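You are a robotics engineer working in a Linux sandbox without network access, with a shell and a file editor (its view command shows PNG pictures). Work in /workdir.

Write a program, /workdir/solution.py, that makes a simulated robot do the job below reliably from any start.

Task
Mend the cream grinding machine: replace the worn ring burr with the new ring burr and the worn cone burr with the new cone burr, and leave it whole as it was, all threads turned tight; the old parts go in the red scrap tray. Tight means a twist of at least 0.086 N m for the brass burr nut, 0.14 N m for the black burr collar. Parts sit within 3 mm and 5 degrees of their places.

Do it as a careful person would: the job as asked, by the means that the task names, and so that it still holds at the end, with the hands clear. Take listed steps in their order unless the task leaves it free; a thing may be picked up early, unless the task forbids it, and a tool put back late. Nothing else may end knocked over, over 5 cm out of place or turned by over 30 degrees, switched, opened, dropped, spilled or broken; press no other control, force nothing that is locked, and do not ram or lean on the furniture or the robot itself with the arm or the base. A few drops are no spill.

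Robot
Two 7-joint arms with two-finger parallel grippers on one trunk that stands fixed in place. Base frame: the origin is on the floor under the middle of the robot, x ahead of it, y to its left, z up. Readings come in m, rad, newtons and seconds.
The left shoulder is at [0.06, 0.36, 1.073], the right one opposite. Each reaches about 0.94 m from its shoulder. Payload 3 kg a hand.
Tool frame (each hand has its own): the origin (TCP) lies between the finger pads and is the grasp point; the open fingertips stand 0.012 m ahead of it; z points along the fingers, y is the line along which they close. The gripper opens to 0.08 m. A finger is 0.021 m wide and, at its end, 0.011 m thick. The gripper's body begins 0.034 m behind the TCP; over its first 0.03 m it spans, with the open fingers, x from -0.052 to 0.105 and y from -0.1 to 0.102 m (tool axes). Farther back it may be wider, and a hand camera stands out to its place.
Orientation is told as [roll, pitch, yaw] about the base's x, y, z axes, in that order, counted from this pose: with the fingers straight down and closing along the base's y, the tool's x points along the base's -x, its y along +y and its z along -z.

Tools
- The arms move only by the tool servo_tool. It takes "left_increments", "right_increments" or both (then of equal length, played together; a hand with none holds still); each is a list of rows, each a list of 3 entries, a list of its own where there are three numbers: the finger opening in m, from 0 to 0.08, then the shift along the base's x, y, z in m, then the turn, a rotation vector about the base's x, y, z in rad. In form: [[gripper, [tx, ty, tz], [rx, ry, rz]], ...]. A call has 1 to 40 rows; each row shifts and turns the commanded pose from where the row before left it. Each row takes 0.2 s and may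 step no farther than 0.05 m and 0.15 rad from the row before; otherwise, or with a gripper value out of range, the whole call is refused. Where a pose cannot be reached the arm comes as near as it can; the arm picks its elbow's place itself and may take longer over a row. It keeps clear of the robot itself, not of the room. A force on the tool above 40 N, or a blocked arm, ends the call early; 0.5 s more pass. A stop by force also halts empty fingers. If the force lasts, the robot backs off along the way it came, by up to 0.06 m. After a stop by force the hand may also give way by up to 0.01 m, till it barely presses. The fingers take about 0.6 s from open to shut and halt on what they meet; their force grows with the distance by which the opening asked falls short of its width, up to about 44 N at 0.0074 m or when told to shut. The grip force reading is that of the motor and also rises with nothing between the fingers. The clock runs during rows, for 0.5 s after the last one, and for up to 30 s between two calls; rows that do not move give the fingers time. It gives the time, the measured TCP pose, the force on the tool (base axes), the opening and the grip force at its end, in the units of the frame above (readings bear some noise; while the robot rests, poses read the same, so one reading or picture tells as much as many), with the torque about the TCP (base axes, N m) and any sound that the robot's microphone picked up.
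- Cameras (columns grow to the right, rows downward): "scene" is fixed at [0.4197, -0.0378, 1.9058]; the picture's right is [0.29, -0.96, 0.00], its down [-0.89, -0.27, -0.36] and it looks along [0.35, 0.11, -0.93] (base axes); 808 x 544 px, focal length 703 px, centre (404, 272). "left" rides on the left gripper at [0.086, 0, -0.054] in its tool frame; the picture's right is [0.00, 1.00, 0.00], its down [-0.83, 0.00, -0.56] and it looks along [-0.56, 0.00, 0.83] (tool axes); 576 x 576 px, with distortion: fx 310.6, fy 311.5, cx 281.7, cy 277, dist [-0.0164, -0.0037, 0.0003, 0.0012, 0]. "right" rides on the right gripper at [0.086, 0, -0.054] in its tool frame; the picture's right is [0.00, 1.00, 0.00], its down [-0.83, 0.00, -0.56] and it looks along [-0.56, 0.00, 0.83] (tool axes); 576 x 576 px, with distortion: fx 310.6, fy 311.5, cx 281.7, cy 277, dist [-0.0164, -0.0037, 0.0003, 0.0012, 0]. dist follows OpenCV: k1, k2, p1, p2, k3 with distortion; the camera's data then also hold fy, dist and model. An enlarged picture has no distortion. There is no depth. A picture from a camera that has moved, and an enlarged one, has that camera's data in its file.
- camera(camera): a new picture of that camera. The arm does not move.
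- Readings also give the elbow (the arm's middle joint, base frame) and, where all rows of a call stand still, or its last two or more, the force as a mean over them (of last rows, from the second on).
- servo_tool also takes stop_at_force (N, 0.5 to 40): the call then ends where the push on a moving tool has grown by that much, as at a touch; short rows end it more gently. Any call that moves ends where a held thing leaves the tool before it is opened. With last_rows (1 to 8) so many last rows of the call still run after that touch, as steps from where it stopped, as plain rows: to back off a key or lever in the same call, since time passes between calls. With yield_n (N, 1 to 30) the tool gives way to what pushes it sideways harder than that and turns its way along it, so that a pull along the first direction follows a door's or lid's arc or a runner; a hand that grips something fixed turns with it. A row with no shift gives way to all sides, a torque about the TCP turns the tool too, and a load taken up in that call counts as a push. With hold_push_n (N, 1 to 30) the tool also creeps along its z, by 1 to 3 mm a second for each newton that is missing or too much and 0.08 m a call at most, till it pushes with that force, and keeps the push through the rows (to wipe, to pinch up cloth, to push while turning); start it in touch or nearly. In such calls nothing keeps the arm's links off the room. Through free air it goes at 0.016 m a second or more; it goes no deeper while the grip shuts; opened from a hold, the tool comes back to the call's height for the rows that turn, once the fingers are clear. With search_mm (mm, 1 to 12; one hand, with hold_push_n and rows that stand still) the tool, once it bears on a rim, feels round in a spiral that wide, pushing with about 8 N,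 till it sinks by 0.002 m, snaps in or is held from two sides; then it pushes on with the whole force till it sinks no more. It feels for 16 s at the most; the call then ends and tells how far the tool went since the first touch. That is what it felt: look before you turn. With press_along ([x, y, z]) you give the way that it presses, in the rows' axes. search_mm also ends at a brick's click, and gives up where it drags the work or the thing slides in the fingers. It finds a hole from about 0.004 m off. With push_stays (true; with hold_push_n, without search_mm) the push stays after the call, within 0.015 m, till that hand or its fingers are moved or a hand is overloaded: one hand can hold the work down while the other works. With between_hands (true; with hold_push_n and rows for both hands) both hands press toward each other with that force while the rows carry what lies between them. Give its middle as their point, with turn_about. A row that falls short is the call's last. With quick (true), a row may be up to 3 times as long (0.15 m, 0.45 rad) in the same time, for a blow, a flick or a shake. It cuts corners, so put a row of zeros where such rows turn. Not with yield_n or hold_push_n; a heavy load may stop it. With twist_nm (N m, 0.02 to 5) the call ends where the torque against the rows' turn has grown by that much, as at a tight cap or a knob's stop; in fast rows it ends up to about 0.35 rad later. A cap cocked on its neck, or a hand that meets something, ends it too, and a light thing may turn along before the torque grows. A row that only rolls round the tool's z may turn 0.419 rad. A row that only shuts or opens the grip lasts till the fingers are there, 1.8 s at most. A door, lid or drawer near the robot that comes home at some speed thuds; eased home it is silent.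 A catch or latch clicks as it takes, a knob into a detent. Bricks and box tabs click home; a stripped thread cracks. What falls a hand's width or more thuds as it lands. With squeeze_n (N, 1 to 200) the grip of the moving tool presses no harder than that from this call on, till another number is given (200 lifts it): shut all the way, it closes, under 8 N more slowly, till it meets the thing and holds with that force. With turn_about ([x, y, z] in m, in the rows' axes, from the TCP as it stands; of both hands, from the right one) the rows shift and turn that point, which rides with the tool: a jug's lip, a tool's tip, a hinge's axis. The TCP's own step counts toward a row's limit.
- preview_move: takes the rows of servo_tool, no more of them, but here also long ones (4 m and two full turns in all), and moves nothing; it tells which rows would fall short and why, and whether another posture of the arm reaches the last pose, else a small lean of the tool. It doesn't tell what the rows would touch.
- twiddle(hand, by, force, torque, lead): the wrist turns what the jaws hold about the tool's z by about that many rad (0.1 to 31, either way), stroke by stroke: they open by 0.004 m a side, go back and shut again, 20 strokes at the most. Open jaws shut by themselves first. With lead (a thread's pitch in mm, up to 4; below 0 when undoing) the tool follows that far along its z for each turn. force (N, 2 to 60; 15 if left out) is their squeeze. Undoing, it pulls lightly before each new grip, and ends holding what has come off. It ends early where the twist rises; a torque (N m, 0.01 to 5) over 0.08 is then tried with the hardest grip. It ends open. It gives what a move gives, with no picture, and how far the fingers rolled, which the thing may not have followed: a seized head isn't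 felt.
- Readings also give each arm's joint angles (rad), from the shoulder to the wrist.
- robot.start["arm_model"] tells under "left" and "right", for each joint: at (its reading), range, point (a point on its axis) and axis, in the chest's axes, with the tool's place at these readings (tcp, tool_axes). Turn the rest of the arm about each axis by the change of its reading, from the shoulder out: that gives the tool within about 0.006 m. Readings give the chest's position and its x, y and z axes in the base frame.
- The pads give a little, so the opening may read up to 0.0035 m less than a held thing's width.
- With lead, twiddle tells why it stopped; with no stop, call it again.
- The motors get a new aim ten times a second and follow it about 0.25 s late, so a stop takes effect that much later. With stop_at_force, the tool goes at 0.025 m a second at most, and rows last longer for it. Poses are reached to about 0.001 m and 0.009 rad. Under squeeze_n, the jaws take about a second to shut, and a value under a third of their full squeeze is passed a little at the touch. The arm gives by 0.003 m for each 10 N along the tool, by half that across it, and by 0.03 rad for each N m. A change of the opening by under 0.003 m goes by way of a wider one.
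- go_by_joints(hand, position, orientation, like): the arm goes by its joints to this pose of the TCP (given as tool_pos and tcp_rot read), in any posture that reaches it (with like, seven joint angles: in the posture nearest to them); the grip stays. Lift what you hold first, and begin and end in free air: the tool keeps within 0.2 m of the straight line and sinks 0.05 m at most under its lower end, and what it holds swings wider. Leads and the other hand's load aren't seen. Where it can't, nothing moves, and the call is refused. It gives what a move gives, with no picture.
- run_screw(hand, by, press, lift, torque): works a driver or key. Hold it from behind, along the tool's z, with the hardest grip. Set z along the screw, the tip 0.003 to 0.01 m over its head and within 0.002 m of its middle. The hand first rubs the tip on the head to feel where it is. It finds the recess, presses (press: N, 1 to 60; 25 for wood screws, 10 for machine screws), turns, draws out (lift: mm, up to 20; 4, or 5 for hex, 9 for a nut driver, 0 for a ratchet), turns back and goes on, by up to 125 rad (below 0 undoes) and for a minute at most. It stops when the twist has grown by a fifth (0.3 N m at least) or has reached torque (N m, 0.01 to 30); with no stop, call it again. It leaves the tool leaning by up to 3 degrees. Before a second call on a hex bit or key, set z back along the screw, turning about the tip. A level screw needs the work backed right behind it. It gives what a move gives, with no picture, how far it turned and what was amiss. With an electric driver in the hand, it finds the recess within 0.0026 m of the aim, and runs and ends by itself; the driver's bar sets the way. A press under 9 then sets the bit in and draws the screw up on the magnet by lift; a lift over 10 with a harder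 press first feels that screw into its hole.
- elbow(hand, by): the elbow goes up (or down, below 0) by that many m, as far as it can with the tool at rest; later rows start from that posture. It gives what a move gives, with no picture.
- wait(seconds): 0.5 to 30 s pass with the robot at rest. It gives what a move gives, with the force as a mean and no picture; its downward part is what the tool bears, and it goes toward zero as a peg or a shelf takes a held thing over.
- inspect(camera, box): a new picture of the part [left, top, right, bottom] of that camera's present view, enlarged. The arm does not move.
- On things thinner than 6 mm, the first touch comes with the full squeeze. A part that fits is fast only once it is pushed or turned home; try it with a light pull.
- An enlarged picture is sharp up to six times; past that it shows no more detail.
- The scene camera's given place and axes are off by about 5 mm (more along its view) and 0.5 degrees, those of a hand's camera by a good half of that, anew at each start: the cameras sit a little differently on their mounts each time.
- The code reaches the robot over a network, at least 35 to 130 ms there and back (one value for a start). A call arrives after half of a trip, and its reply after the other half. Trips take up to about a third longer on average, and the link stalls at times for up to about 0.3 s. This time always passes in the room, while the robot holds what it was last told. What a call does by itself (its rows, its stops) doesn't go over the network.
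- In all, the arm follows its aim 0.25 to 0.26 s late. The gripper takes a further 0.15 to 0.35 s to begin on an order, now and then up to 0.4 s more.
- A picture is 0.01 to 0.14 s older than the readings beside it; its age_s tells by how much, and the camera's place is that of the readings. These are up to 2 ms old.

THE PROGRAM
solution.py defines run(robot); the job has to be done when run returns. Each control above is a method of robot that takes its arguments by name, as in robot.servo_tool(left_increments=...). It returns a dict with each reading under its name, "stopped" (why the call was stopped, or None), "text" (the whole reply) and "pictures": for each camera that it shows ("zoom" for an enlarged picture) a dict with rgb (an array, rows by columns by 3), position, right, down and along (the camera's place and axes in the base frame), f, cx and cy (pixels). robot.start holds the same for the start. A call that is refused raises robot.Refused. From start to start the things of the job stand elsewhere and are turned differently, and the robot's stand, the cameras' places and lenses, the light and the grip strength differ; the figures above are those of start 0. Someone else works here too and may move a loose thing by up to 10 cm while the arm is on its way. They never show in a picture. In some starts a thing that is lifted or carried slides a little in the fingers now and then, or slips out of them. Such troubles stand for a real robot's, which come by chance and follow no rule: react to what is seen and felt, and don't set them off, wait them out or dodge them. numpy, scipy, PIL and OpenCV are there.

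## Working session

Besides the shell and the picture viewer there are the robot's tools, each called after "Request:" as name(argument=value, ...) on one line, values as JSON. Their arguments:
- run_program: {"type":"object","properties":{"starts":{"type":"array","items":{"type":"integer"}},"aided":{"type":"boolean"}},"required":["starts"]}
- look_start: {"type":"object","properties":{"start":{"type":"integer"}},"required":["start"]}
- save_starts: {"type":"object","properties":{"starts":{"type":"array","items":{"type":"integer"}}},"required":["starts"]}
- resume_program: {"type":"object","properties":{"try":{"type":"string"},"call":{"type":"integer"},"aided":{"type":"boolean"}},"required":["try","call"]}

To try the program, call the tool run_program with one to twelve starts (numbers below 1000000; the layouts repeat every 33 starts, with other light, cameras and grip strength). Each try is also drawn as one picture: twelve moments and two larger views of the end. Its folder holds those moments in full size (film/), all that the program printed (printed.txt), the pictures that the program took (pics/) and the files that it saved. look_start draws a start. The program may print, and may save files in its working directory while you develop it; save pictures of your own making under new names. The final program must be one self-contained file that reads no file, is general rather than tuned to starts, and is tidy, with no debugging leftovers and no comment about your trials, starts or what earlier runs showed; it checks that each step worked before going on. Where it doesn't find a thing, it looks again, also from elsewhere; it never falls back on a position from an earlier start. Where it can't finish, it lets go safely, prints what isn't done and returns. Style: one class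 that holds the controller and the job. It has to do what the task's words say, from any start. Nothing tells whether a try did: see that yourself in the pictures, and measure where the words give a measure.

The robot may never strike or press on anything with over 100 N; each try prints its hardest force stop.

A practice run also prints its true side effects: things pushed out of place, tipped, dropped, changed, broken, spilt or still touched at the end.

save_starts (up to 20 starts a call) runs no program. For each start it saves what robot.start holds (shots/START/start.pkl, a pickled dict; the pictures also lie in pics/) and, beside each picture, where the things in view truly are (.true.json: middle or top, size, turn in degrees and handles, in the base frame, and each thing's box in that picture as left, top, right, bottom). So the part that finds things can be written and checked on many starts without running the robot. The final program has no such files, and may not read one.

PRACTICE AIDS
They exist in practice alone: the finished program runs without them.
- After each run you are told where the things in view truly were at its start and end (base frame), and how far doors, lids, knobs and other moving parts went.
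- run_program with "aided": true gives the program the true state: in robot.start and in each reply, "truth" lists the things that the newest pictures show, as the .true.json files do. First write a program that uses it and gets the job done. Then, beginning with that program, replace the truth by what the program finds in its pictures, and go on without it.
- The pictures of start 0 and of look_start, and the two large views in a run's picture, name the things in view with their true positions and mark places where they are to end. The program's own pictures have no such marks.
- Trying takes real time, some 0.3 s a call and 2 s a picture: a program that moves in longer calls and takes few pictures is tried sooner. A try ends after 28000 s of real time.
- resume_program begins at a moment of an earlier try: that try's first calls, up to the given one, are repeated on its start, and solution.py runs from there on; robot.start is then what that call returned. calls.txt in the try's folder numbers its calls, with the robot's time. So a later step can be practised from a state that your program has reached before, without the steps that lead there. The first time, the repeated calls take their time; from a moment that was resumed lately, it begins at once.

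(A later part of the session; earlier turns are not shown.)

```bash
cd /workdir && cat src/00_head.py
```

```text
"""Change the ring burr and the cone burr of the grinding machine.

A tool pose is [x, y, z, roll, pitch, yaw] in the base frame, with the yaw not wrapped.
Every part is round, so its place is the middle of its foot and the direction of its axis.
Things are found by laying their known outlines on the edges of a picture.
"""
import itertools

import cv2
import numpy as np
from scipy.spatial.transform import Rotation

HANDS = ("left", "right")
UP = np.array([0.0, 0.0, 1.0])
TOOL_DOWN = np.diag([-1.0, 1.0, -1.0])
ROW_TIME = 0.2

# The robot, in m and rad.
ARM_LENGTH, WRIST_BACK, WRIST_SIDE = 0.7194, 0.207, 0.088
YAW_RANGE = {"left": (-3.45, 1.9), "right": (-1.9, 3.45)}  # from the line shoulder - hand
LOW_PITCH_RANGE = (-0.45, 0.9)  # how far the hand can lean close to a table
FINGER_TIP, PALM, WALL_OPENING = 0.012, 0.034, 0.02
HAND_BODY = np.array([point for xs, half_y, count, zs in (
    ((-0.025, 0.0, 0.025), 0.102, 11, (-0.034,)),  # the gripper's body
    ((-0.039, 0.039), 0.102, 11, (-0.051,)),
    ((-0.047, 0.047), 0.102, 11, (-0.067,)),
    ((-0.052, 0.052), 0.102, 11, (-0.083, -0.103)),
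    ((-0.052,), 0.021, 3, (-0.045, -0.064)),  # its plug
    ((0.07, 0.106), 0.016, 2, (-0.034, -0.06, -0.085)),  # the camera
    ((-0.056, 0.0, 0.056), 0.09, 5, (-0.125, -0.155)),  # the wrist
) for point in itertools.product(xs, np.linspace(-half_y, half_y, count), zs)])
UPRIGHT = [(0.0, 0.0)]  # choices of the tool's roll and pitch
SLIGHT = UPRIGHT + [(0.0, -0.15), (0.0, 0.15), (-0.15, 0.0), (0.15, 0.0)]
PITCHED = [(0.0, pitch / 10) for pitch in range(-5, 6)]
LEANING = [(roll / 10, pitch / 10) for roll in range(-2, 3) for pitch in range(-6, 7)]

# Parts, in m and N m. grip: height of the TCP over the foot; width: between the pads;
# seat: height of the foot over the machine's foot; clear: the same where it is just free of
# the machine; pitch and turns: its thread; twists: that to tighten it with, and that to check it with.
SHAPES = {
    "hopper": dict(radius=0.029, height=0.070, grip=0.043, width=0.058, seat=0.140, clear=0.157),
    "collar": dict(radius=0.030, height=0.038, grip=0.024, width=0.060, seat=0.114, clear=0.157,
                   bore=0.0245, pitch=0.002, turns=2, twists=(0.22, 0.17)),
    "ring": dict(radius=0.023, height=0.024, grip=0.0235, width=0.046, seat=0.112, clear=0.157,
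                 bore=0.016, mouth=0.0175),
    "nut": dict(radius=0.0105, height=0.016, grip=0.0148, width=0.020, seat=0.139, clear=0.150,
                mouth=0.0038, pitch=0.001, turns=6, twists=(0.16, 0.11)),
    "cone": dict(radius=0.016, height=0.024, grip=0.026, width=0.020, seat=0.115, clear=0.150),
}
OLD_BUILD = ("worn cone", "nut", "worn ring", "collar", "hopper")
NEW_BUILD = ("new cone", "nut", "new ring", "collar", "hopper")
BARE_MACHINE = [("seat", 0.112), ("shaft", 0.112)]

# Half sections in mm: radius, height, and how the circle at that corner shows in a picture.
HIDDEN, SHARP, ROUNDED = range(3)
PROFILES = {
    "hopper": ((0, 0, 0), (24.2, 0.5, 1), (24.2, 12, 0), (29, 22, 2), (29, 62.4, 1), (29, 68.5, 1),
               (27.5, 70, 1), (0, 70, 0)),
    "collar": ((27, 0, 0), (29.8, 0, 1), (29.8, 37, 1), (28.9, 38, 1), (25.5, 38, 1), (24.5, 37, 1),
               (24.5, 26, 0), (19, 26, 1), (19, 22, 1), (27, 22, 0)),
    "ring": ((17, 0, 0), (23, 0.5, 1), (23, 23.5, 1), (16, 24, 0), (12, 10, 0)),
    "nut": ((0, 12, 0), (3, 12, 0), (3, 0.8, 1), (3.8, 0, 1), (9.5, 0, 1), (10.4, 0.8, 1),
            (10.5, 11.7, 2), (8.95, 15, 1), (0, 16, 0)),
    "cone": ((4.4, 0, 0), (15.5, 0, 1), (15.8, 4.2, 2), (9, 12, 0), (8, 24, 0), (4.4, 24, 1)),
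    "seat": ((0, 0, 0), (27, 0, 1), (27, 9, 1), (26, 10, 1), (24.4, 10, 1), (23.3, 9, 1),
             (23.3, 1, 0), (0, 1, 0)),
    "shaft": ((0, 0, 0), (11.9, 2.8, 1), (4, 3, 1), (4, 25, 1), (3, 25, 1), (3, 35, 1), (2, 36, 1),
              (0, 36, 0)),
}
# Brightness, redness and blueness against those of the board: the mean and its spread.
TINTS = {
    "new": ((-0.15, -0.10, 0.20), (0.45, 0.05, 0.07)),
    "worn": ((-1.35, 0.23, -0.01), (0.45, 0.15, 0.1)),
    "nut": ((-0.65, 0.13, -0.56), (0.45, 0.08, 0.16)),
    "collar": ((-1.35, -0.04, 0.08), (0.4, 0.09, 0.14)),
    "hopper": ((-1.0, 0.10, 0.07), (0.35, 0.12, 0.1)),
}
# Boxes of the machine round its shaft (the spout is at -x): x from and to, y from and to, height.
MACHINE_BOXES = ((-0.054, 0.051, -0.056, 0.051, 0.112), (-0.089, 0.053, -0.053, 0.053, 0.013),
                 (-0.082, -0.05, -0.012, 0.012, 0.104))
# Boxes to keep out of, round the board: middle, half sizes and height.
SURROUNDINGS = (((0.7, 0, 0), (0.5, 2.0), 0.26), ((0, -1.06, 0), (2.0, 0.5), 2.0))
BOARD_HALF, BOARD_THICKNESS = (0.155, 0.34), 0.012
TRAY_HALF, TRAY_HEIGHT, TRAY_FLOOR = (0.05, 0.07), 0.026, 0.004


def rotation(pose):
    return Rotation.from_euler("xyz", np.asarray(pose)[..., 3:])


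def tool_axes(pose):
    """Matrices whose columns are the tool's x, y and z in the base frame."""
    return rotation(pose).as_matrix() @ TOOL_DOWN


def raised(pose, height):
    pose = np.array(pose, float)
    pose[..., 2] += height
    return pose


def turned(angle):
    """The matrix of a turn about the vertical."""
    cos, sin = np.cos(angle), np.sin(angle)
    return np.array([[cos, -sin, 0.0], [sin, cos, 0.0], [0.0, 0.0, 1.0]])


def standing(axis):
    """The least turn that takes the vertical to this axis, as a matrix."""
    normal = np.cross(UP, axis)
    size = np.linalg.norm(normal)
    normal = normal / size if size > 1e-9 else np.array([1.0, 0.0, 0.0])
    return Rotation.from_rotvec(normal * np.arctan2(size, axis[2])).as_matrix()


def lean_of(axis):
    return np.arctan2(np.hypot(*axis[:2]), axis[2])


def askew(axis):
    """The pitch by which an axis, given in the tool frame, leans when the tool points down."""
    return np.arctan2(-axis[..., 0], -axis[..., 2])


def lattice(halves, step):
    """Points a step apart that fill a box round the origin."""
    lines = [step * np.arange(-int(half / step), int(half / step) + 1) for half in halves]
    return np.stack(np.meshgrid(*lines, indexing="ij"), -1).reshape(-1, len(lines))


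def within(points, middle, yaw, halves):
    """Which of the points lie over a level rectangle."""
    return np.all(np.abs((points - middle) @ turned(yaw))[..., :2] < halves, -1)


def beyond(first, second):
    """Signed distance from a corner, given those from its two faces."""
    return np.sqrt(np.maximum(first, 0) ** 2 + np.maximum(second, 0) ** 2) \
        + np.minimum(np.maximum(first, second), 0)


def clearance(points, obstacles):
    """Signed distance from each point to the nearest obstacle."""
    x, y, z = np.moveaxis(points, -1, 0).copy()
    nearest = np.full(np.shape(z), np.inf)
    for middle, halves, yaw, rounding, top in obstacles:
        ahead, aside, cos, sin = x - middle[0], y - middle[1], np.cos(yaw), np.sin(yaw)
        flat = beyond(np.abs(cos * ahead + sin * aside) - halves[0],
                      np.abs(cos * aside - sin * ahead) - halves[1])
        nearest = np.minimum(nearest, beyond(flat - rounding, z - top))
    return nearest


def kind_of(name):
    return name.split()[-1]


def shape_of(name):
    return SHAPES[kind_of(name)]


def headroom(name):
    """How high to carry a part over things, as it may slide down in the fingers."""
    return 0.012 + 0.28 * shape_of(name)["height"]


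def stack_of(names):
    """Parts at their seats, as pieces for an outline."""
    return [(kind_of(name), shape_of(name)["seat"]) for name in names]


def quarter_turns(name, lean):
    """How a part that is let go with this lean settles: upright (0), on its side (1) or head (2)."""
    tipping = np.arctan2(shape_of(name)["radius"], shape_of(name)["height"] / 2)
    return np.digitize(lean, (0.75 * tipping, np.pi - tipping))


def resting(name, spot, axis):
    """The foot and axis with which a part comes to rest when it is let go over a spot like this."""
    shape, turns = shape_of(name), quarter_turns(name, lean_of(axis))
    if turns != 1:
        return (raised(spot, shape["height"]), -UP) if turns else (spot, UP)
    axis = axis * (1, 1, 0) / np.hypot(*axis[:2])
    return raised(spot, shape["radius"]) - axis * shape["height"] / 2, axis


def surface(name, foot, axis):
    """Points round the corners of a part."""
    angles = np.linspace(0, 2 * np.pi, 16, endpoint=False)
    points = [np.c_[r * np.cos(angles), r * np.sin(angles), z + 0 * angles]
              for r, z, _ in PROFILES[kind_of(name)]]
    return foot + np.vstack(points) / 1000 @ standing(axis).T
```

```bash
cd /workdir && cat src/05_pictures.py src/10_motion.py
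```

```text
# ---------------------------------------------------------------------- outlines in pictures

def prepared(picture, shift=(0, 0, 0), turn=(0, 0, 0)):
    """A picture without distortion, its camera put right by a shift and a turn in its own axes."""
    rgb, f = picture["rgb"], picture["f"]
    centre = np.array([picture["cx"], picture["cy"]])
    if "dist" in picture:
        lens = [np.array([[f, 0, centre[0]], [0, fy, centre[1]], [0, 0, 1]])
                for fy in (picture["fy"], f)]
        rgb = cv2.undistort(rgb, lens[0], np.array(picture["dist"]), None, lens[1])
    axes = np.array([picture["right"], picture["down"], picture["along"]])
    return dict(rgb=rgb, f=f, centre=centre, edges={}, eye=picture["position"] + shift @ axes,
                axes=Rotation.from_rotvec(turn).as_matrix() @ axes)


def project(view, points):
    """Pixels, as complex numbers, at which the points appear."""
    seen = (points - view["eye"]) @ view["axes"].T
    scale = view["f"] / np.maximum(seen[..., 2], 1e-3)
    return complex(*view["centre"]) + (seen[..., 0] + 1j * seen[..., 1]) * scale


def on_level(view, pixels, height):
    """The points at this height that appear at the pixels."""
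    flat = (np.asarray(pixels) - complex(*view["centre"])) / view["f"]
    rays = np.stack([flat.real, flat.imag, np.ones(flat.shape)], -1) @ view["axes"]
    return view["eye"] + rays * ((height - view["eye"][2]) / np.minimum(rays[..., 2:], -1e-3))


def in_picture(view, pixels, margin=2):
    rows, columns = view["rgb"].shape[:2]
    return (pixels.real > margin) & (pixels.real < columns - margin) \
        & (pixels.imag > margin) & (pixels.imag < rows - margin)


def sample(image, pixels):
    pixels = np.atleast_2d(pixels) - (0.5 + 0.5j)
    return cv2.remap(image, pixels.real.astype(np.float32), pixels.imag.astype(np.float32),
                     cv2.INTER_LINEAR)


def edge_field(view, blur):
    """For each pixel the square of the colour gradient as a complex number: raw, and levelled."""
    if blur not in view["edges"]:
        lab = cv2.cvtColor(view["rgb"].astype(np.float32) / 255, cv2.COLOR_RGB2Lab)
        lab = cv2.GaussianBlur(lab * np.float32([1, 1.4, 1.4]), (0, 0), blur)
        across, down = (cv2.Sobel(lab, -1, k, 1 - k) * (blur / 8) for k in (1, 0))
        raw = np.dstack([(across ** 2 - down ** 2).sum(2), (2 * across * down).sum(2)])
        size = np.hypot(raw[..., 0], raw[..., 1])
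        around = cv2.blur(np.sqrt(size), (int(8 * blur) + 1,) * 2) ** 2
        view["edges"][blur] = raw, raw / (size + around + 0.3)[..., None]
    return view["edges"][blur]


def edge_strength(field, pixels, normals):
    """How strongly the picture changes along the normals (unit complex numbers) at the pixels."""
    found = sample(field, pixels)
    return found[..., 0] * (normals ** 2).real + found[..., 1] * (normals ** 2).imag


def outline(pieces, eye, hiding=()):
    """The visible edges of a stack of round pieces, each given as (kind, height of its foot).

    Gives pairs of points a short way apart along the edges, in the frame of the stack."""
    distance, bearing = np.hypot(*eye[:2]), np.arctan2(eye[1], eye[0])
    step = max(r for kind, _ in pieces for r, _, _ in PROFILES[kind]) / 13000
    marks = []
    for kind, lift in pieces:
        corners = np.array(PROFILES[kind]) * (0.001, 0.001, 1) + (0, lift, 0)
        for k, (r, z, look) in enumerate(corners):
            if look == HIDDEN:
                continue
            angles = np.linspace(0, 2 * np.pi, max(int(2 * np.pi * r / step), 24), endpoint=False)
            before, after = corners[k] - corners[k - 1], corners[(k + 1) % len(corners)] - corners[k]
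            if look == ROUNDED:
                facing = [side[1] * (distance * np.cos(angles - bearing) - r) - side[0] * (eye[2] - z)
                          for side in (before, after)]
                angles = angles[facing[0] * facing[1] < 0]
            marks += [[(r, angle, z), (r, angle + 0.01, z)] for angle in angles]
            flare, rise, change = after
            if look + change != HIDDEN and rise > 0.002:
                limb = (r - flare / rise * (z - eye[2])) / distance
                shares = np.arange(step / 2, rise, step) / rise if abs(limb) < 1 else []
                marks += [[(r + s * flare, bearing + side * np.arccos(limb), z + s * rise)
                           for s in (share, share + 0.01)] for share in shares for side in (-1, 1)]
    r, angle, z = np.moveaxis(np.array(marks), -1, 0)
    marks = np.stack([r * np.cos(angle), r * np.sin(angle), z], -1)
    solid = np.zeros((1100, 200), np.uint8)  # a half section, four pixels to the mm
    for kind, lift in (*pieces, *hiding):
        corners = np.array(PROFILES[kind])[:, :2] + (0, 1000 * lift + 10)
        cv2.fillPoly(solid, [np.round(corners * 4).astype(np.int32)], 1)
    solid = cv2.erode(solid, np.ones((3, 3), np.uint8))
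    towards = eye - marks[:, 0]
    towards /= np.linalg.norm(towards, axis=1, keepdims=True)
    way = marks[:, :1] + towards[:, None] * np.arange(0.001, 0.09, 0.001)[:, None]
    rows = np.clip(np.round(way[..., 2] * 4000 + 40).astype(int), 0, 1099)
    columns = np.minimum(np.round(np.hypot(way[..., 0], way[..., 1]) * 4000).astype(int), 199)
    return marks[~solid[rows, columns].any(1)]


def placed_outline(view, pieces, foot, axis, hiding=()):
    turn = standing(axis)
    return foot + outline(pieces, (view["eye"] - foot) @ turn, hiding) @ turn.T


def in_pixels(view, marks):
    """Pixels and unit normals of an outline."""
    pixels = project(view, marks)
    along = pixels[:, 1] - pixels[:, 0]
    return pixels[:, 0], 1j * along / np.maximum(np.abs(along), 1e-9)


def match(view, marks, shifts, blur):
    """How well the outline, moved by each of the shifts, lies on edges of the picture."""
    _, normals = in_pixels(view, marks)
    field = edge_field(view, blur)[1]
    return np.concatenate([
        edge_strength(field, project(view, marks[:, 0] + shifts[k:k + 4000, None]), normals).mean(1)
        for k in range(0, len(shifts), 4000)])


def nearest_edges(view, marks, reach, blur):
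    """For each point of an outline: the edge within reach (px), its normal and how plain it is."""
    pixels, normals = in_pixels(view, marks)
    steps = np.linspace(-reach, reach, 21)
    probes = pixels[:, None] + normals[:, None] * steps
    raw, levelled = (edge_strength(field, probes, normals[:, None]) for field in edge_field(view, blur))
    raw = np.sqrt(np.maximum(raw, 0))
    peak = (raw[:, 1:-1] > raw[:, :-2]) & (raw[:, 1:-1] >= raw[:, 2:])
    plain = np.where(peak & in_picture(view, probes[:, 1:-1]), np.maximum(levelled[:, 1:-1], 0), 0)
    best = np.argmax(plain * (1 - 0.6 * (steps[1:-1] / reach) ** 2), axis=1)
    each = np.arange(len(best))
    before, at, after = (raw[each, best + k] for k in range(3))
    between = 0.5 * (after - before) / np.maximum(2 * at - before - after, 1e-9)
    offset = steps[best + 1] + np.clip(between, -0.5, 0.5) * (steps[1] - steps[0])
    return pixels + normals * offset, normals, plain[each, best]


def adjust(view, outline_at, guess, spread, reaches):
    """Find the numbers with which outline_at(numbers) lies best on the picture's edges.

    They are expected at zero, give or take spread. Gives them and the share of it that was seen."""
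    numbers, spread = np.array(guess, float), np.array(spread)
    marks = outline_at(numbers)
    pixel_size = np.mean((marks[:, 0] - view["eye"]) @ view["axes"][2]) / view["f"]
    for reach in reaches:
        edges, normals, plain = nearest_edges(view, marks, reach, 1.2 if reach < 7 else 2.5)
        for _ in range(3):
            pixels = project(view, marks[:, 0])
            miss = ((edges - pixels) / normals).real
            slopes = np.array([((project(view, outline_at(numbers + change)[:, 0]) - pixels) / normals).real
                               for change in 1e-4 * np.eye(len(spread))]).T / 1e-4
            weights = plain ** 2 / (1 + (miss / (0.3 * reach)) ** 2)
            weights *= 30 / len(miss) / max(0.00015 / pixel_size, 0.5) ** 2
            numbers += np.linalg.solve((slopes.T * weights) @ slopes + np.diag(spread ** -2.0),
                                       (slopes.T * weights) @ miss - numbers / spread ** 2)
            marks = outline_at(numbers)
    plain = nearest_edges(view, marks, reaches[-1], 1.2)[2]
    return numbers, np.mean(np.clip(plain / 0.4, 0, 1) ** 2)


def coarseness(view, marks):
    """The blur (px) with which to look for an outline, and the step (m) that goes with it."""
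    size = np.std(project(view, marks[:, 0]))
    blur = 5.0 if size > 60 else 2.5 if size > 25 else 1.2
    return blur, 1.3 * blur * np.mean((marks[:, 0] - view["eye"]) @ view["axes"][2]) / view["f"]


def locate(view, pieces, foot, axis, spread, hiding=()):
    """Find a stack near this foot and axis; spread tells how near: sideways, in height, in tilt.

    Gives its foot, its axis and the share of its outline that was seen."""
    turn = standing(axis)
    points = outline(pieces, (view["eye"] - foot) @ turn, hiding)
    if len(points) < 10 or np.mean(in_picture(view, project(view, foot + points[:, 0] @ turn.T))) < 0.3:
        return foot, axis, 0.0
    middle = np.mean(points[:, 0, 2]) * UP
    pivot = foot + turn @ middle

    def leaning(numbers):
        return turn @ Rotation.from_rotvec([*numbers[3:], 0]).as_matrix()

    def placed(numbers, points):
        return pivot + numbers[:3] + (points - middle) @ leaning(numbers).T

    sigmas = np.array(spread)[[0, 0, 1, 2, 2]]
    blur, step = coarseness(view, placed(np.zeros(5), points))
    shifts = lattice(2.5 * sigmas[:3], max(step, (np.prod(5 * sigmas[:3]) / 12000) ** (1 / 3)))
    leans = lattice(2 * sigmas[3:], max(1.2 * step / np.std(points[:, 0], 0).max(), sigmas[3] / 1.01))
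    score = np.array([match(view, placed(np.r_[0, 0, 0, lean], points[::2]), shifts, blur)
                      for lean in (leans if sigmas[3] > 0.05 else [(0, 0)])])
    k, j = np.unravel_index(np.argmax(score - 0.004 * np.sum((shifts / sigmas[:3]) ** 2, 1)), score.shape)
    guess = np.r_[shifts[j], leans[k] if sigmas[3] > 0.05 else (0, 0)]
    for reaches in ((2.4, 2.4, 1.6), (1.6, 1.0, 0.6)):
        points = outline(pieces, middle + (view["eye"] - pivot - guess[:3]) @ leaning(guess), hiding)
        guess, seen = adjust(view, lambda numbers: placed(numbers, points), guess, sigmas,
                             np.maximum(blur * np.array(reaches), 2.0))
    if abs(np.mean(in_pixels(view, placed(guess, points))[1] ** 2)) > 0.62:
        seen = 0.0  # from here the outline is little more than a line, which any edge would fit
    return placed(guess, np.zeros(3)), leaning(guess)[:, 2], seen


def locate_any_way_up(view, kind, middle, spread):
    """Like locate, for a part that may lie in any way about this middle."""
    piece, half = [(kind, 0.0)], SHAPES[kind]["height"] / 2
    blur, step = coarseness(view, placed_outline(view, piece, middle, UP))
    shifts = lattice((2 * spread, 2 * spread, 0.0), max(1.3 * step, spread / 6)) @ view["axes"]
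    found = []
    for heights, tilt, favour in ((np.r_[1, -1, np.zeros(34)], 0.04, 0.1),  # at rest on a level
                                  (np.linspace(0.98, -0.98, 140), 0.09, 0.0)):
        bearings, widths = 2.4 * np.arange(len(heights)), np.sqrt(1 - heights ** 2)
        tried = []
        for axis in np.c_[widths * np.cos(bearings), widths * np.sin(bearings), heights]:
            foot = middle - half * axis
            score = match(view, placed_outline(view, piece, foot, axis)[::2], shifts, 1.6 * blur)
            tried.append((score.max() + 0.03 * axis[2], foot + shifts[np.argmax(score)], axis))
        for _, foot, axis in sorted(tried, key=lambda each: -each[0])[:7]:
            foot, axis, seen = locate(view, piece, foot, axis, (0.002, 0.003, tilt))
            found.append((seen + favour + 0.03 * axis[2], foot, axis, tilt))
    _, foot, axis, tilt = max(found, key=lambda each: each[0])
    return locate(view, piece, foot, axis, (0.002, 0.002, tilt))


def is_reversed(view, kind, foot, axis, expected):
    """Whether a part whose two ends have much the same outline is really the other way round.

    Only its foot has a round mouth. If neither end faces the camera, the expected axis decides."""
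    shape = SHAPES[kind]
    if "mouth" not in shape:
        return False
    foot_is_near = (foot + axis * shape["height"] / 2 - view["eye"]) @ axis > 0
    end = foot if foot_is_near else foot + axis * shape["height"]
    if abs((end - view["eye"]) @ axis) < 0.62 * np.linalg.norm(end - view["eye"]):
        return axis @ expected < -0.5
    angles = np.linspace(0, 2 * np.pi, 60, endpoint=False)[:, None] + (0, 0.01)
    rim = shape["mouth"] * np.stack([np.cos(angles), np.sin(angles), 0 * angles], -1)
    shifts = lattice((0.0012, 0.0012, 0.0), 0.0003) @ view["axes"]
    blur = 2.5 if np.linalg.norm(end - view["eye"]) < 0.0002 * view["f"] else 1.2
    return foot_is_near != (match(view, end + rim @ standing(axis).T, shifts, blur).max() > 0.35)


def sweep(view, pieces, middle, halves):
    """The place on a level stretch at which an upright stack fits the picture best."""
    shifts = lattice((0.03, 0.03, 0.0), 0.003)
    best = (-1.0, middle)
    for tile in middle + lattice((*halves, 0.0), 0.06):
        if in_picture(view, project(view, tile + 0.15 * UP), -30):
            score = match(view, placed_outline(view, pieces, tile, UP)[::4], shifts, 1.6)
            best = max(best, (score.max(), tile + shifts[np.argmax(score)]), key=lambda pair: pair[0])
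    return best


def rectangle(half_x, half_y, height, shift=0.0):
    """The outline of a level rectangle, without its rounded corners."""
    marks = []
    for side, share in itertools.product((-1, 1), np.linspace(-0.85, 0.85, 24)):
        marks.append([(shift + side * half_x, s * half_y, height) for s in (share, share + 0.01)])
        marks.append([(shift + s * half_x, side * half_y, height) for s in (share, share + 0.01)])
    return np.array(marks)


def fit_flat(views, marks, middle, halves, yaws):
    """The place and yaw at which an outline that stands level fits the pictures best."""
    shifts = lattice((*halves, 0.0), 0.003)
    for blur in (2.5, 1.2):
        outlines = [middle + marks @ turned(yaw).T for yaw in yaws]
        score = np.array([sum(match(view, each, shifts, blur) for view in views) for each in outlines])
        k, j = np.unravel_index(np.argmax(score), score.shape)
        middle, yaw = middle + shifts[j], yaws[k]
        shifts, yaws = lattice((0.004, 0.004, 0.0), 0.001), yaw + np.linspace(-1, 1, 9) * (yaws[1] - yaws[0])
    return middle, yaw, score.max()


def tint(rgb):
    """Brightness, redness and blueness, as logarithms."""
    red, green, blue = np.moveaxis(np.log(rgb.astype(np.float32) + 8), -1, 0)
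    return np.stack([green, red - green, blue - green], -1)


def covered(view, points):
    """A mask of the pixels inside the hull of the points."""
    pixels = project(view, points)
    mask = np.zeros(view["rgb"].shape[:2], np.uint8)
    cv2.fillConvexPoly(mask, cv2.convexHull(np.c_[pixels.real, pixels.imag].astype(np.int32)), 1)
    return mask > 0


def blobs(likeness, radius):
    """Indices and scores of the round patches of this radius (in cells), the best first."""
    means = []
    for size in (int(radius), int(1.8 * radius)):
        disc = cv2.getStructuringElement(cv2.MORPH_ELLIPSE, (2 * size + 1,) * 2).astype(np.float32)
        means.append(cv2.filter2D(likeness, -1, disc / disc.sum()))
    score = 1.9 * means[0] - 2.0 * means[1]
    peaks = (score == cv2.dilate(score, np.ones((2 * int(radius) + 1,) * 2))) & (score > 0.03)
    return sorted(zip(np.flatnonzero(peaks), score[peaks]), key=lambda pair: -pair[1])


def mount_error(sightings):
    """From several sightings (view, point) of one point: the point, and what is amiss with the
    camera's place and axes."""
    first = sightings[0][1]
    slopes, misses = [np.diag(1 / np.repeat([0.05, 0.003, 0.007], 3))], [np.zeros(9)]
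    for view, point in sightings:
        seen = view["axes"] @ (point - view["eye"])
        ray = seen / np.linalg.norm(seen)
        weight = (np.eye(3) - 0.7 * np.outer(ray, ray)) / (0.0006 * np.linalg.norm(seen))
        slopes.append(weight @ np.hstack([view["axes"], -np.eye(3), np.cross(np.eye(3), seen).T]))
        misses.append(weight @ view["axes"] @ (point - first))
    found = np.linalg.lstsq(np.vstack(slopes), np.concatenate(misses), rcond=None)[0]
    return first + found[:3], found[3:6], found[6:]


class BurrChange:
    """Drives the robot through the job."""

    def __init__(self, robot):
        self.robot = robot
        self.now = dict(robot.start)
        chest = np.array(self.now["chest position"])
        self.shoulder = {h: chest + self.now["arm_model"][h]["point"][0] for h in HANDS}
        self.rest = {h: np.r_[self.shoulder[h] + (0.37, 0, 0.03), 0, 0, 0] for h in HANDS}
        self.lens = {camera: prepared(picture) for camera, picture in self.now["pictures"].items()}
        self.mount_error = {camera: (np.zeros(3), np.zeros(3)) for camera in self.lens}
        self.board_tint = {}
        self.aim = {h: self.measured(h) for h in HANDS}
        self.mount = {h: ((self.lens[h]["eye"] - self.aim[h][:3]) @ tool_axes(self.aim[h]),
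                          self.lens[h]["axes"] @ tool_axes(self.aim[h])) for h in HANDS}
        self.opening = {h: 0.08 for h in HANDS}
        self.held = {h: None for h in HANDS}
        self.in_hand = {}  # foot and axis of the held part, in the tool frame
        self.machine = self.board = self.tray = None
        self.machine_yaw = self.board_yaw = self.tray_yaw = self.hopper_yaw = 0.0
        self.fitted = list(OLD_BUILD)
        self.perched = {}  # foot of a part that is on the shaft but not home or not tight
        self.loose = {}  # foot and axis of the parts that lie about
        self.blocked = []  # points at which something unforeseen was felt
        self.failed_poses = {h: [] for h in HANDS}
        self.dead_ends = []  # places at which a part seemed to be, but no hand can get at it
    # ------------------------------------------------------------------ moving

    def azimuth(self, hand, place):
        offset = np.asarray(place)[..., :2] - self.shoulder[hand][:2]
        return np.arctan2(offset[..., 1], offset[..., 0])

    def measured(self, hand):
        """The hand's pose as read, with the yaw unwrapped by the last joint."""
        pose = np.r_[self.now[hand + "_tool_pos"], self.now[hand + "_tcp_rot"]]
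        last_joint = self.now[hand + "_joint angles"][6]
        rough = self.azimuth(hand, pose) + (last_joint if hand == "left" else -last_joint)
        pose[5] += 2 * np.pi * np.round((rough - pose[5]) / (2 * np.pi))
        return pose

    def servo(self, hand, poses, **options):
        """Play one row for each pose. Returns why the arm stopped short, or None."""
        for first in range(0, len(poses), 40):
            way = np.array([self.aim[hand], *poses[first:first + 40]])
            shifts = np.diff(np.round(way[:, :3], 4), axis=0)
            turns = (rotation(way[1:]) * rotation(way[:-1]).inv()).as_rotvec()
            rows = [[self.opening[hand], np.round(s, 4).tolist(), np.round(t, 5).tolist()]
                    for s, t in zip(shifts, turns)]
            reply = self.robot.servo_tool(**{hand + "_increments": rows}, **options)
            self.now.update(reply)
            stop = reply["stopped"] or ("out of reach" if "out of reach" in reply["text"] else None)
            if not stop:
                self.aim[hand] = way[-1]
                continue
            here = self.measured(hand)
            line = way[-1] - way[0]
            if "row's line" in stop and np.any(line[:3]):
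                here = way[0] + line * ((here - way[0])[:3] @ line[:3]) / (line[:3] @ line[:3])
            self.aim[hand] = here
            return stop
        return None

    def travel(self, hand, goals, speed=0.2, turn=0.14, settle=1, **options):
        """Go straight from goal to goal, then stand still for some rows."""
        poses, at = [], self.aim[hand]
        for goal in np.atleast_2d(goals):
            change = goal - at
            rows = max(np.linalg.norm(change[:3]) / (speed * ROW_TIME),
                       np.linalg.norm(change[3:]) / turn)
            rows = int(np.ceil(rows - 1e-6))
            poses += [at + change * (k + 1) / rows for k in range(rows)]
            at = goal
        return self.servo(hand, poses + [at] * settle, **options)

    def tuck_elbow(self, hand):
        """Raise the elbow if it has swung outwards."""
        wrist = self.wrist(hand, self.aim[hand]) - self.shoulder[hand]
        outward = np.cross(UP, wrist) / np.hypot(*wrist[:2]) * np.sign(self.shoulder[hand][1])
        if (self.now[hand + "_elbow"] - self.shoulder[hand]) @ outward > 0.045:
            self.now.update(self.robot.elbow(hand=hand, by=0.1))

    def feel(self, hand, height, force=3.0, speed=0.012):
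        """Go up or down by this height. True if the hand met something on the way."""
        goal = raised(self.aim[hand], height)
        return self.travel(hand, goal, speed, settle=0, stop_at_force=force) is not None

    def home_in(self, hand, goal, tolerance):
        return not self.travel(hand, goal, speed=0.08, settle=2) and self.trim(hand, goal, tolerance)

    def trim(self, hand, goal, tolerance):
        """Steer the measured pose onto the goal against the joints' friction. False if stopped."""
        for gain in (0.8, 0.6, 0.6, 0.5):
            error = goal - self.measured(hand)
            if np.linalg.norm(error[:2]) < tolerance and np.abs(error[2:5]).max() < 0.008 \
                    and abs(error[2]) < 0.001:
                break
            if self.travel(hand, self.aim[hand] + gain * error):
                return False
        return True

    def set_fingers(self, hand, opening, **options):
        self.opening[hand] = float(np.clip(opening, 0.0, 0.08))
        self.servo(hand, [self.aim[hand]], **options)
        return self.now[hand + "_width"]

    def grip(self, hand, name, squeeze=30):
        """Shut the fingers. True if what they hold is as wide as the part."""
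        self.set_fingers(hand, 0.0, squeeze_n=squeeze)
        for _ in range(3):
            if self.now[hand + "_grasp_force"] > 0.6 * min(squeeze, 30):
                break
            self.servo(hand, [self.aim[hand]] * 2)
        return self.holds(hand, name)

    def holds(self, hand, name):
        shape = shape_of(name)
        return shape["width"] - 0.004 < self.now[hand + "_width"] < 2 * shape["radius"] + 0.003

    def release(self, hand):
        if self.held[hand] == "hopper":
            self.hopper_yaw += self.aim[hand][5]
        self.held[hand] = None
        self.set_fingers(hand, self.now[hand + "_width"] + 0.012)

    def force(self, hand):
        """The mean force on the resting tool."""
        self.servo(hand, [self.aim[hand]] * 3)
        return np.array(self.now[hand + "_mean force"])

    def feel_round(self, hand, width):
        """Press the held part down lightly and feel for the way in."""
        self.servo(hand, [self.aim[hand]] * 2, hold_push_n=8, search_mm=width)
        self.aim[hand] = self.measured(hand)
```

```bash
cd /workdir && cat src/20_plan.py
```

```text
    # ------------------------------------------------------------------ room and reach

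    def wrist(self, hand, poses):
        """Where the wrist is when it is turned towards the shoulder."""
        along = tool_axes(poses)[..., 2]
        flange = poses[..., :3] - WRIST_BACK * along
        inward = self.shoulder[hand] - flange
        inward -= along * np.sum(inward * along, -1, keepdims=True)
        return flange + WRIST_SIDE * inward / np.linalg.norm(inward, axis=-1, keepdims=True)

    def reach(self, hand, poses):
        """How much arm length is to spare in each pose."""
        return ARM_LENGTH - np.linalg.norm(self.wrist(hand, poses) - self.shoulder[hand], axis=-1)

    def within_reach(self, hand, poses):
        """The poses, drawn towards the shoulder as far as needed."""
        poses = np.array(poses)
        inward = self.shoulder[hand][:2] - poses[..., :2]
        inward /= np.linalg.norm(inward, axis=-1, keepdims=True)
        for _ in range(5):
            poses[..., :2] += inward * np.maximum(0.004 - self.reach(hand, poses), 0)[..., None]
        return poses

    def fitters(self):
        """The hands that can work straight over the shaft."""
        poses = np.array([[*raised(self.machine, height), 0, 0, 0] for height in (0.13, 0.225)])
        return [hand for hand in HANDS if self.reach(hand, poses).min() > 0.004]

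    def turns_of(self, hand, place, count=23):
        return self.azimuth(hand, place) + np.linspace(*YAW_RANGE[hand], count)

    @staticmethod
    def hand_points(poses, opening):
        """Points on the fingers and on the rest of the hand, for each pose."""
        fingers = [(x, side * (opening / 2 + thick * part), z)
                   for z, thick in ((FINGER_TIP, 0.011), (-0.008, 0.017), (-0.022, 0.027))
                   for x in (-0.0105, 0.0, 0.0105) for side in (-1, 1) for part in (0, 1)]
        axes = np.swapaxes(tool_axes(poses), 1, 2)
        return [poses[:, None, :3] + points @ axes for points in (np.array(fingers), HAND_BODY)]

    def load_points(self, hand, poses):
        """Points on the held part, for each pose."""
        points = surface(self.held[hand], *self.in_hand[hand])
        return poses[:, None, :3] + points @ np.swapaxes(tool_axes(poses), 1, 2)

    def lowest(self, hand, poses):
        """The height of the lowest point of the held part and the fingers, for each pose."""
        fingers = self.hand_points(poses, shape_of(self.held[hand])["width"])[0]
        return np.hstack([self.load_points(hand, poses), fingers])[..., 2].min(1)

    def ground(self, points):
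        """The height of the table, the board, the tray's floor or the machine at each point."""
        level = np.full(np.shape(points)[:-1], self.machine[2])
        if self.board is not None:
            level[~within(points, self.board, self.board_yaw, BOARD_HALF)] -= BOARD_THICKNESS
        if self.tray is not None:
            level[within(points, self.tray, self.tray_yaw, TRAY_HALF)] = self.tray[2] + TRAY_FLOOR
        for middle, halves, yaw, _, top in self.machine_boxes()[1::-1]:
            level[within(points, middle, yaw, halves)] = top
        return level

    def machine_boxes(self):
        return [(self.machine + turned(self.machine_yaw) @ ((a + b) / 2, (c + d) / 2, 0),
                 ((b - a) / 2, (d - c) / 2), self.machine_yaw, 0, self.machine[2] + top)
                for a, b, c, d, top in MACHINE_BOXES]

    def obstacles(self, without=()):
        """Upright rounded boxes: middle, half sizes, yaw, rounding and top."""
        found = self.machine_boxes()
        found += [(self.machine, (0, 0), 0, radius, self.machine[2] + top)
                  for radius, top in ((0.028, 0.122), (0.004, 0.149))]
        parts = {name: (raised(self.machine, shape_of(name)["seat"]), UP) for name in self.fitted}
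        parts.update({name: (foot, UP) for name, foot in self.perched.items()}, **self.loose)
        for name, (foot, axis) in parts.items():
            if name not in without:
                shape = shape_of(name)
                found += [(end, (0, 0), 0, shape["radius"], end[2] + shape["radius"] * np.hypot(*axis[:2]))
                          for end in (foot, foot + axis * shape["height"])]
        if self.tray is not None:
            for k, side in itertools.product((0, 1), (-1, 1)):
                halves, offset = np.array(TRAY_HALF), np.zeros(3)
                offset[k], halves[k] = side * (halves[k] - 0.002), 0.002
                found.append((self.tray + turned(self.tray_yaw) @ offset, halves, self.tray_yaw, 0,
                              self.tray[2] + TRAY_HEIGHT))
        return found + [(point, (0, 0), 0, 0.035, point[2]) for point in self.blocked]

    def surroundings(self):
        """Obstacles for what stands behind the board and beside the table."""
        middle = self.machine if self.board is None else self.board
        return [(middle + turned(self.board_yaw) @ offset, halves, self.board_yaw, 0, middle[2] + top)
                for offset, halves, top in SURROUNDINGS]

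    def room(self, hand, poses, opening, target=None, laden=False):
        """The least gap between the arm (with its load) and the things round it, for each pose.

        The hand may touch the target."""
        poses = np.atleast_2d(poses)
        fingers, body = self.hand_points(poses, opening)
        others = self.obstacles(without=(target,)) + self.surroundings()
        footing = self.ground(self.loose[target][0]) if target in self.loose else 0.0
        higher = [obstacle for obstacle in others if obstacle[-1] > footing + 0.001]
        gaps = [clearance(fingers, higher).min(1), clearance(body, others).min(1),
                body[..., 2].min(1) - self.machine[2]]
        wrist = self.wrist(hand, poses)[:, None]
        elbow = self.shoulder[hand] + (wrist - self.shoulder[hand]) * 0.4 + 0.04 * UP
        hinge = np.cross(elbow - wrist, tool_axes(poses)[:, None, :, 2])
        hinge /= np.linalg.norm(hinge, axis=-1, keepdims=True)
        forearm = np.hstack([wrist + (elbow - wrist) * np.linspace(0, 0.6, 5)[:, None] + hinge * side
                             for side in (-0.07, 0.0, 0.07)])
        gaps.append(np.minimum(clearance(forearm, others), forearm[..., 2] - self.machine[2]).min(1) - 0.06)
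        if laden:
            gaps.append(clearance(self.load_points(hand, poses), others).min(1))
        return np.min(gaps, 0)

    def poses_at(self, hand, name, foot, tilts=UPRIGHT):
        """Poses in which the hand holds a part that stands at this foot."""
        shape = shape_of(name)
        poses = np.array([[*raised(foot, shape["grip"]), *tilt, yaw]
                          for tilt in tilts for yaw in self.turns_of(hand, foot)])
        poses[:, 2] += 0.007 * np.abs(np.sin(poses[:, 4]))
        tips = self.hand_points(poses, shape["width"] + 0.02)[0][..., 2].min(1)
        return raised(poses, np.maximum(foot[2] + 0.002 - tips, 0))

    def placing_poses(self, hand, spot, tilts):
        """Poses in which the held part is down on this spot."""
        poses = np.array([[0, 0, 0, *tilt, yaw] for tilt in tilts for yaw in self.turns_of(hand, spot)])
        poses[:, :3] = spot - np.c_[self.load_points(hand, poses)[..., :2].mean(1), self.lowest(hand, poses)]
        return poses

    def merits(self, hand, poses, opening, target=None, laden=False, cost=None):
        """How handy each of the poses is: minus infinity if it will not do."""
        if cost is None:
            cost = np.abs(poses[:, 3:5]) @ (0.05, 0.03) + 0.004 * poses[:, 3:5].any(1)
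        for failed in self.failed_poses[hand]:
            cost = cost + 0.02 * (np.linalg.norm((poses - failed) / np.repeat([0.012, 0.4], 3), axis=1) < 1)
        spare = np.minimum(self.reach(hand, poses), self.reach(hand, raised(poses, 0.06)))
        room = np.zeros(len(poses))
        if spare.max() > 0.004:
            room[spare > 0.004] = self.room(hand, poses[spare > 0.004], opening, target, laden)
        merit = np.minimum(room, 0.018) + 0.3 * np.minimum(spare, 0.015) - cost \
            - 0.0006 * np.abs(poses[:, 5] - self.azimuth(hand, poses))
        return np.where(room < 0.003, -np.inf, merit)

    def handiest(self, hand, poses, *conditions, **more):
        """The best of the poses: (merit, pose), or None if none will do."""
        merit = self.merits(hand, poses, *conditions, **more)
        return (merit.max(), poses[np.argmax(merit)]) if np.isfinite(merit.max()) else None

    def pick_pose(self, hand, name):
        """How the hand can best get at a loose part: (merit, pose), or None."""
        foot, axis = self.loose[name]
        if lean_of(axis) > 0.1:
            return self.righting_pose(hand, name, foot, axis, np.linspace(-0.6, 0.6, 7))
        for tilts in (UPRIGHT, PITCHED, LEANING):
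            poses = self.poses_at(hand, name, foot, tilts)
            option = self.handiest(hand, poses, shape_of(name)["width"] + 0.02, name)
            if option and option[0] > (0.009 if tilts is UPRIGHT else 0.0):
                break
        return option

    def righting_pose(self, hand, name, foot, axis, slants=(0.0,)):
        """How to grip a part that is not upright, so that a turn about the closing line rights it.

        Fingers that close at a slant turn a lying part square to them."""
        shape = shape_of(name)
        opening = shape["width"] + 0.02
        yaws = self.turns_of(hand, foot)
        if lean_of(axis) < 3.0:
            across = np.arctan2(axis[1], axis[0]) + np.add.outer(np.pi * np.arange(-3, 4), slants)
            yaws = across[(yaws[0] < across) & (across < yaws[-1])]
        pitches = np.r_[np.clip((lean_of(axis), -lean_of(axis)), -0.8, 0.8), np.linspace(-0.8, 0.8, 17)]
        shifts = np.array([0.0, -0.2, 0.2]) * shape["height"]
        shifts, pitches, yaws = np.array(list(itertools.product(shifts, pitches, yaws))).T
        poses = np.c_[foot + np.outer(shape["grip"] - 0.006 + shifts, axis), 0 * yaws, pitches, yaws]
        closing, along = np.moveaxis(tool_axes(poses), -1, 0)[1:]
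        points = surface(name, foot, axis).T
        back = np.maximum(np.sum(poses[:, :3] * along, 1) - np.min(along @ points, 1) - PALM - 0.002, 0)
        across = closing @ points - np.sum(poses[:, :3] * closing, 1)[:, None]
        poses[:, :3] += (across.max(1) + across.min(1))[:, None] / 2 * closing - (back + 0.006)[:, None] * along
        tips = self.hand_points(poses, opening)[0]
        lift = np.maximum(np.max(self.ground(tips) + 0.002 - tips[..., 2], 1), 0)
        poses[:, 2] += lift
        lean = askew(axis @ tool_axes(poses))
        remains = np.abs(lean + np.clip(-lean, *LOW_PITCH_RANGE))
        cost = 0.012 * np.abs(lean) + 0.004 * (np.abs(lean) > 0.01) + 0.03 * remains \
            + 0.03 * quarter_turns(name, remains) + lift + 2 * back + 0.5 * np.abs(shifts) \
            + 0.05 * np.abs(closing @ axis)
        cost[np.ptp(across, axis=1) > opening - 0.005] = np.inf
        return self.handiest(hand, poses, opening, name, cost=cost)

    def in_the_way(self, name):
        """Another loose part that keeps both hands from this one, or None."""
        for other in [other for other in self.loose if other != name and not self.in_tray(other)]:
            place = self.loose.pop(other)
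            free = any(self.pick_pose(hand, name) for hand in HANDS)
            self.loose[other] = place
            if free and any(self.pick_pose(hand, other) for hand in HANDS):
                return other
        return None

    def wall_pose(self, hand, name):
        """How the hand best pinches the near wall of a hollow part: (least gap, pose), or None."""
        shape = shape_of(name)
        foot, axis = self.loose[name]
        if "bore" not in shape or lean_of(axis) > 0.1:
            return None
        turns = self.poses_at(hand, name, foot, lattice((0.5, 0.5), 0.16))[:, 3:]
        for step in (0.1, 0.05, 0.025, 0.012, 0.006):
            poses = np.c_[0 * turns, turns]
            closing, along = np.moveaxis(tool_axes(poses), -1, 0)[1:]
            closing = closing * np.sign(closing @ (self.shoulder[hand] - foot))[:, None]
            poses[:, :3] = raised(foot, shape["height"] - 0.006) - FINGER_TIP * along \
                + WALL_OPENING / 2 * closing + (shape["bore"] - 0.007) * closing * (1, 1, 0)
            gaps = np.min([self.reach(hand, poses), self.room(hand, poses, WALL_OPENING, name),
                           self.hand_points(poses, WALL_OPENING)[0][..., 2].min(1) - foot[2]], 0)
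            best = np.argsort(0.001 * np.abs(turns[:, :2]).sum(1) - np.minimum(gaps, 0.01))[:10]
            turns = (turns[best, None] + lattice((1, 1, 1), 1) * step).reshape(-1, 3)
        gap, pose = gaps[best[0]], poses[best[0]]
        return (gap, pose) if gap > 0 and self.drag_way(hand, name, pose) is not None else None

    def drag_way(self, hand, name, pose):
        """The shift by which the hand, from this pose, takes a part out into the open."""
        foot = self.loose[name][0]
        spots, merit = self.spot_merits(name, [hand])
        others = self.obstacles(without=(name,))
        for k in np.argsort(np.linalg.norm(spots - foot, axis=1) - 2 * merit):
            shifts = np.linspace(0, 1, 12)[:, None] * (spots[k] - foot)
            poses = pose + np.c_[shifts, 0 * shifts]
            gaps = np.array([clearance(foot + shifts + 0.005 * UP, others) - shape_of(name)["radius"],
                             self.reach(hand, poses), self.room(hand, poses, WALL_OPENING, name)])
            if np.all(gaps >= np.minimum(gaps[:, :1], 0.005) - 0.0002):
                return shifts[-1]
        return None

    def righting_pitches(self, hand):
        """Pitches of the tool at which the held part can be set down, the best first."""
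        lean = askew(self.in_hand[hand][1])
        if abs(lean) < 0.1:
            return [0.0, -0.15, 0.15]
        return np.clip(-lean, *LOW_PITCH_RANGE) + np.sign(lean) * np.array([0.0, 0.15, 0.3, 0.5])

    def bare_board(self, name, gap):
        """Places on the board at which a part stands this far from all else."""
        radius = shape_of(name)["radius"]
        halves = np.array(BOARD_HALF) - radius - 0.01
        spots = self.board + lattice((*halves, 0.0), 0.012) @ turned(self.board_yaw).T
        spots = spots[~within(spots, self.tray, self.tray_yaw, TRAY_HALF)]
        others = self.obstacles(without=(name,)) + self.surroundings()
        gaps = clearance(raised(spots, 0.005), others) - radius
        return spots[gaps > gap], gaps[gaps > gap]

    def spot_merits(self, name, takers):
        """Places to set a part down at, and how well each keeps it out of the way."""
        shape = shape_of(name)
        spots, gaps = self.bare_board(name, 0.012)
        merit = np.minimum(gaps, 0.075) - 0.1 * np.linalg.norm(spots - self.machine, axis=1)
        for other, (foot, _) in self.loose.items():
            if other == name or (self.in_tray(other) and name != "hopper"):
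                continue
            wanted = 0.17 if "hopper" in (name, other) else 0.1
            merit -= 0.5 * np.maximum(wanted - np.linalg.norm(spots - foot, axis=1), 0)
            options = [option for option in (self.pick_pose(h, other) for h in HANDS) if option]
            if options and not self.in_tray(other):
                pose = max(options, key=lambda option: option[0])[1]
                points = np.hstack(self.hand_points(pose[None], 0.08))[0]
                points = points[points[:, 2] < self.machine[2] + shape["height"] + 0.01]
                near = np.linalg.norm(spots[:, None, :2] - points[:, :2], axis=2).min(1, initial=1)
                merit[near < shape["radius"] + 0.015] -= 0.1
        tcp = np.c_[raised(spots, shape["grip"]), np.zeros((len(spots), 3))]
        spare = {hand: self.reach(hand, tcp) for hand in HANDS}
        if len(self.fitters()) == 1 and name in OLD_BUILD and name in NEW_BUILD:
            merit -= np.maximum(np.minimum(*spare.values()) + 0.04, 0)  # where burrs change hands
        merit[np.max([spare[hand] for hand in takers], 0) < 0.012] -= 1.0
        return spots, merit

    def ease_of_fetching(self, name, foot, axis, takers):
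        """The merit of the best pose in which one of the takers could get at a part here."""
        options = [self.righting_pose(hand, name, foot, axis) if axis[2] < 1 else
                   self.handiest(hand, self.poses_at(hand, name, foot), shape_of(name)["width"] + 0.02)
                   for hand in takers]
        return max([option[0] for option in options if option], default=-0.25)

    def free_spot(self, hand, name, takers):
        """The pose in which to set the held part down so that one of the takers can fetch it."""
        held_axis = self.in_hand[hand][1]
        apart, takers = (0.01, takers) if abs(askew(held_axis)) < 0.1 else (0.04, HANDS)
        spots, merit = self.spot_merits(name, takers)
        best = (-np.inf, None)
        for rank, pitch in enumerate(self.righting_pitches(hand)):
            tried, found = [], 0
            for k in np.argsort(-merit):
                if any(np.linalg.norm(spots[k] - spot) < apart for spot in tried):
                    continue
                poses = self.placing_poses(hand, spots[k], [(0.0, pitch)])
                here = self.merits(hand, poses, shape_of(name)["width"] + 0.02, cost=0.0)
                if not np.isfinite(here.max()):
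                    continue
                for j in [j for j in np.argsort(-here) if np.isfinite(here[j])]:
                    foot, axis = resting(name, spots[k], tool_axes(poses[j]) @ held_axis)
                    later = self.ease_of_fetching(name, foot, axis, takers)
                    option = (merit[k] + 2 * (here[j] + later) - 0.1 * (rank > 0), poses[j])
                    best = max(best, option, key=lambda each: each[0])
                    if abs(axis[2]) == 1:  # on its end, the yaw makes no difference
                        break
                tried.append(spots[k])
                found += 1 if later > -0.25 else 0.1
                if found >= 12:
                    break
            if best[0] > -0.1:
                break
        return best[1]

    def tray_pose(self, hand, name):
        """The pose in which to set a worn part into the tray, or None if there is none."""
        shape = shape_of(name)
        opening = shape["width"] + 0.012
        first = not any(self.in_tray(other) for other in self.loose)
        options = []
        for spot in lattice((0.019, 0.037, 0.0), 0.009):
            foot = raised(self.tray + turned(self.tray_yaw) @ spot, TRAY_FLOOR)
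            option = self.handiest(hand, self.placing_poses(hand, foot, SLIGHT), opening, laden=True)
            if option:
                options.append((option[0] + first * abs(spot[1]), option[1]))
        return max(options, key=lambda option: option[0])[1] if options else None

    def in_tray(self, name):
        if name not in self.loose:
            return False
        foot, axis = self.loose[name]
        middle = foot + axis * shape_of(name)["height"] / 2
        return within(middle, self.tray, self.tray_yaw, np.array(TRAY_HALF) - 0.012)

    def go(self, hand, goal, target=None):
        """Rise as high as needed, cross over and sink to the goal. False if that was cut short."""
        other = HANDS[hand == "left"]
        if np.linalg.norm(self.aim[other][:3] - self.rest[other][:3]) > 0.02 \
                and goal is not self.rest[hand]:
            self.go(other, self.rest[other])
        self.tuck_elbow(hand)
        start, load = self.aim[hand], self.held[hand]
        share = np.linspace(0, 1, 25)[:, None]
        margin = headroom(load) if load else 0.018
        opening = max(self.opening[hand], self.now[hand + "_width"])
        at_ends = self.room(hand, np.array([start, goal]), opening, target, bool(load))
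        for level in np.arange(min(start[2], goal[2]), self.machine[2] + 0.45, 0.01):
            ends = np.array([start, goal])
            ends[:, 2] = np.maximum(ends[:, 2], level)
            ends = self.within_reach(hand, ends)
            line = ends[0] + share * (ends[1] - ends[0])
            way = self.within_reach(hand, line)
            progress = share[:, 0] * np.linalg.norm((ends[1] - ends[0]) * [1, 1, 0, 0.1, 0.1, 0.1])
            needed = np.minimum(at_ends[0] + 0.3 * progress, at_ends[1] + 0.3 * progress[::-1])
            needed = np.minimum(needed - 0.001, margin)
            if np.all(self.room(hand, way, opening, target, bool(load)) >= needed):
                break
        way = ends if np.allclose(way, line, atol=0.001) else way[::2]
        if load is None:
            return self.travel(hand, [*way, goal], speed=0.22, settle=2) is None
        stop = self.travel(hand, way, speed=0.15, settle=0) or self.travel(hand, goal, 0.06, settle=2)
        return stop is None and self.holds(hand, load)
```

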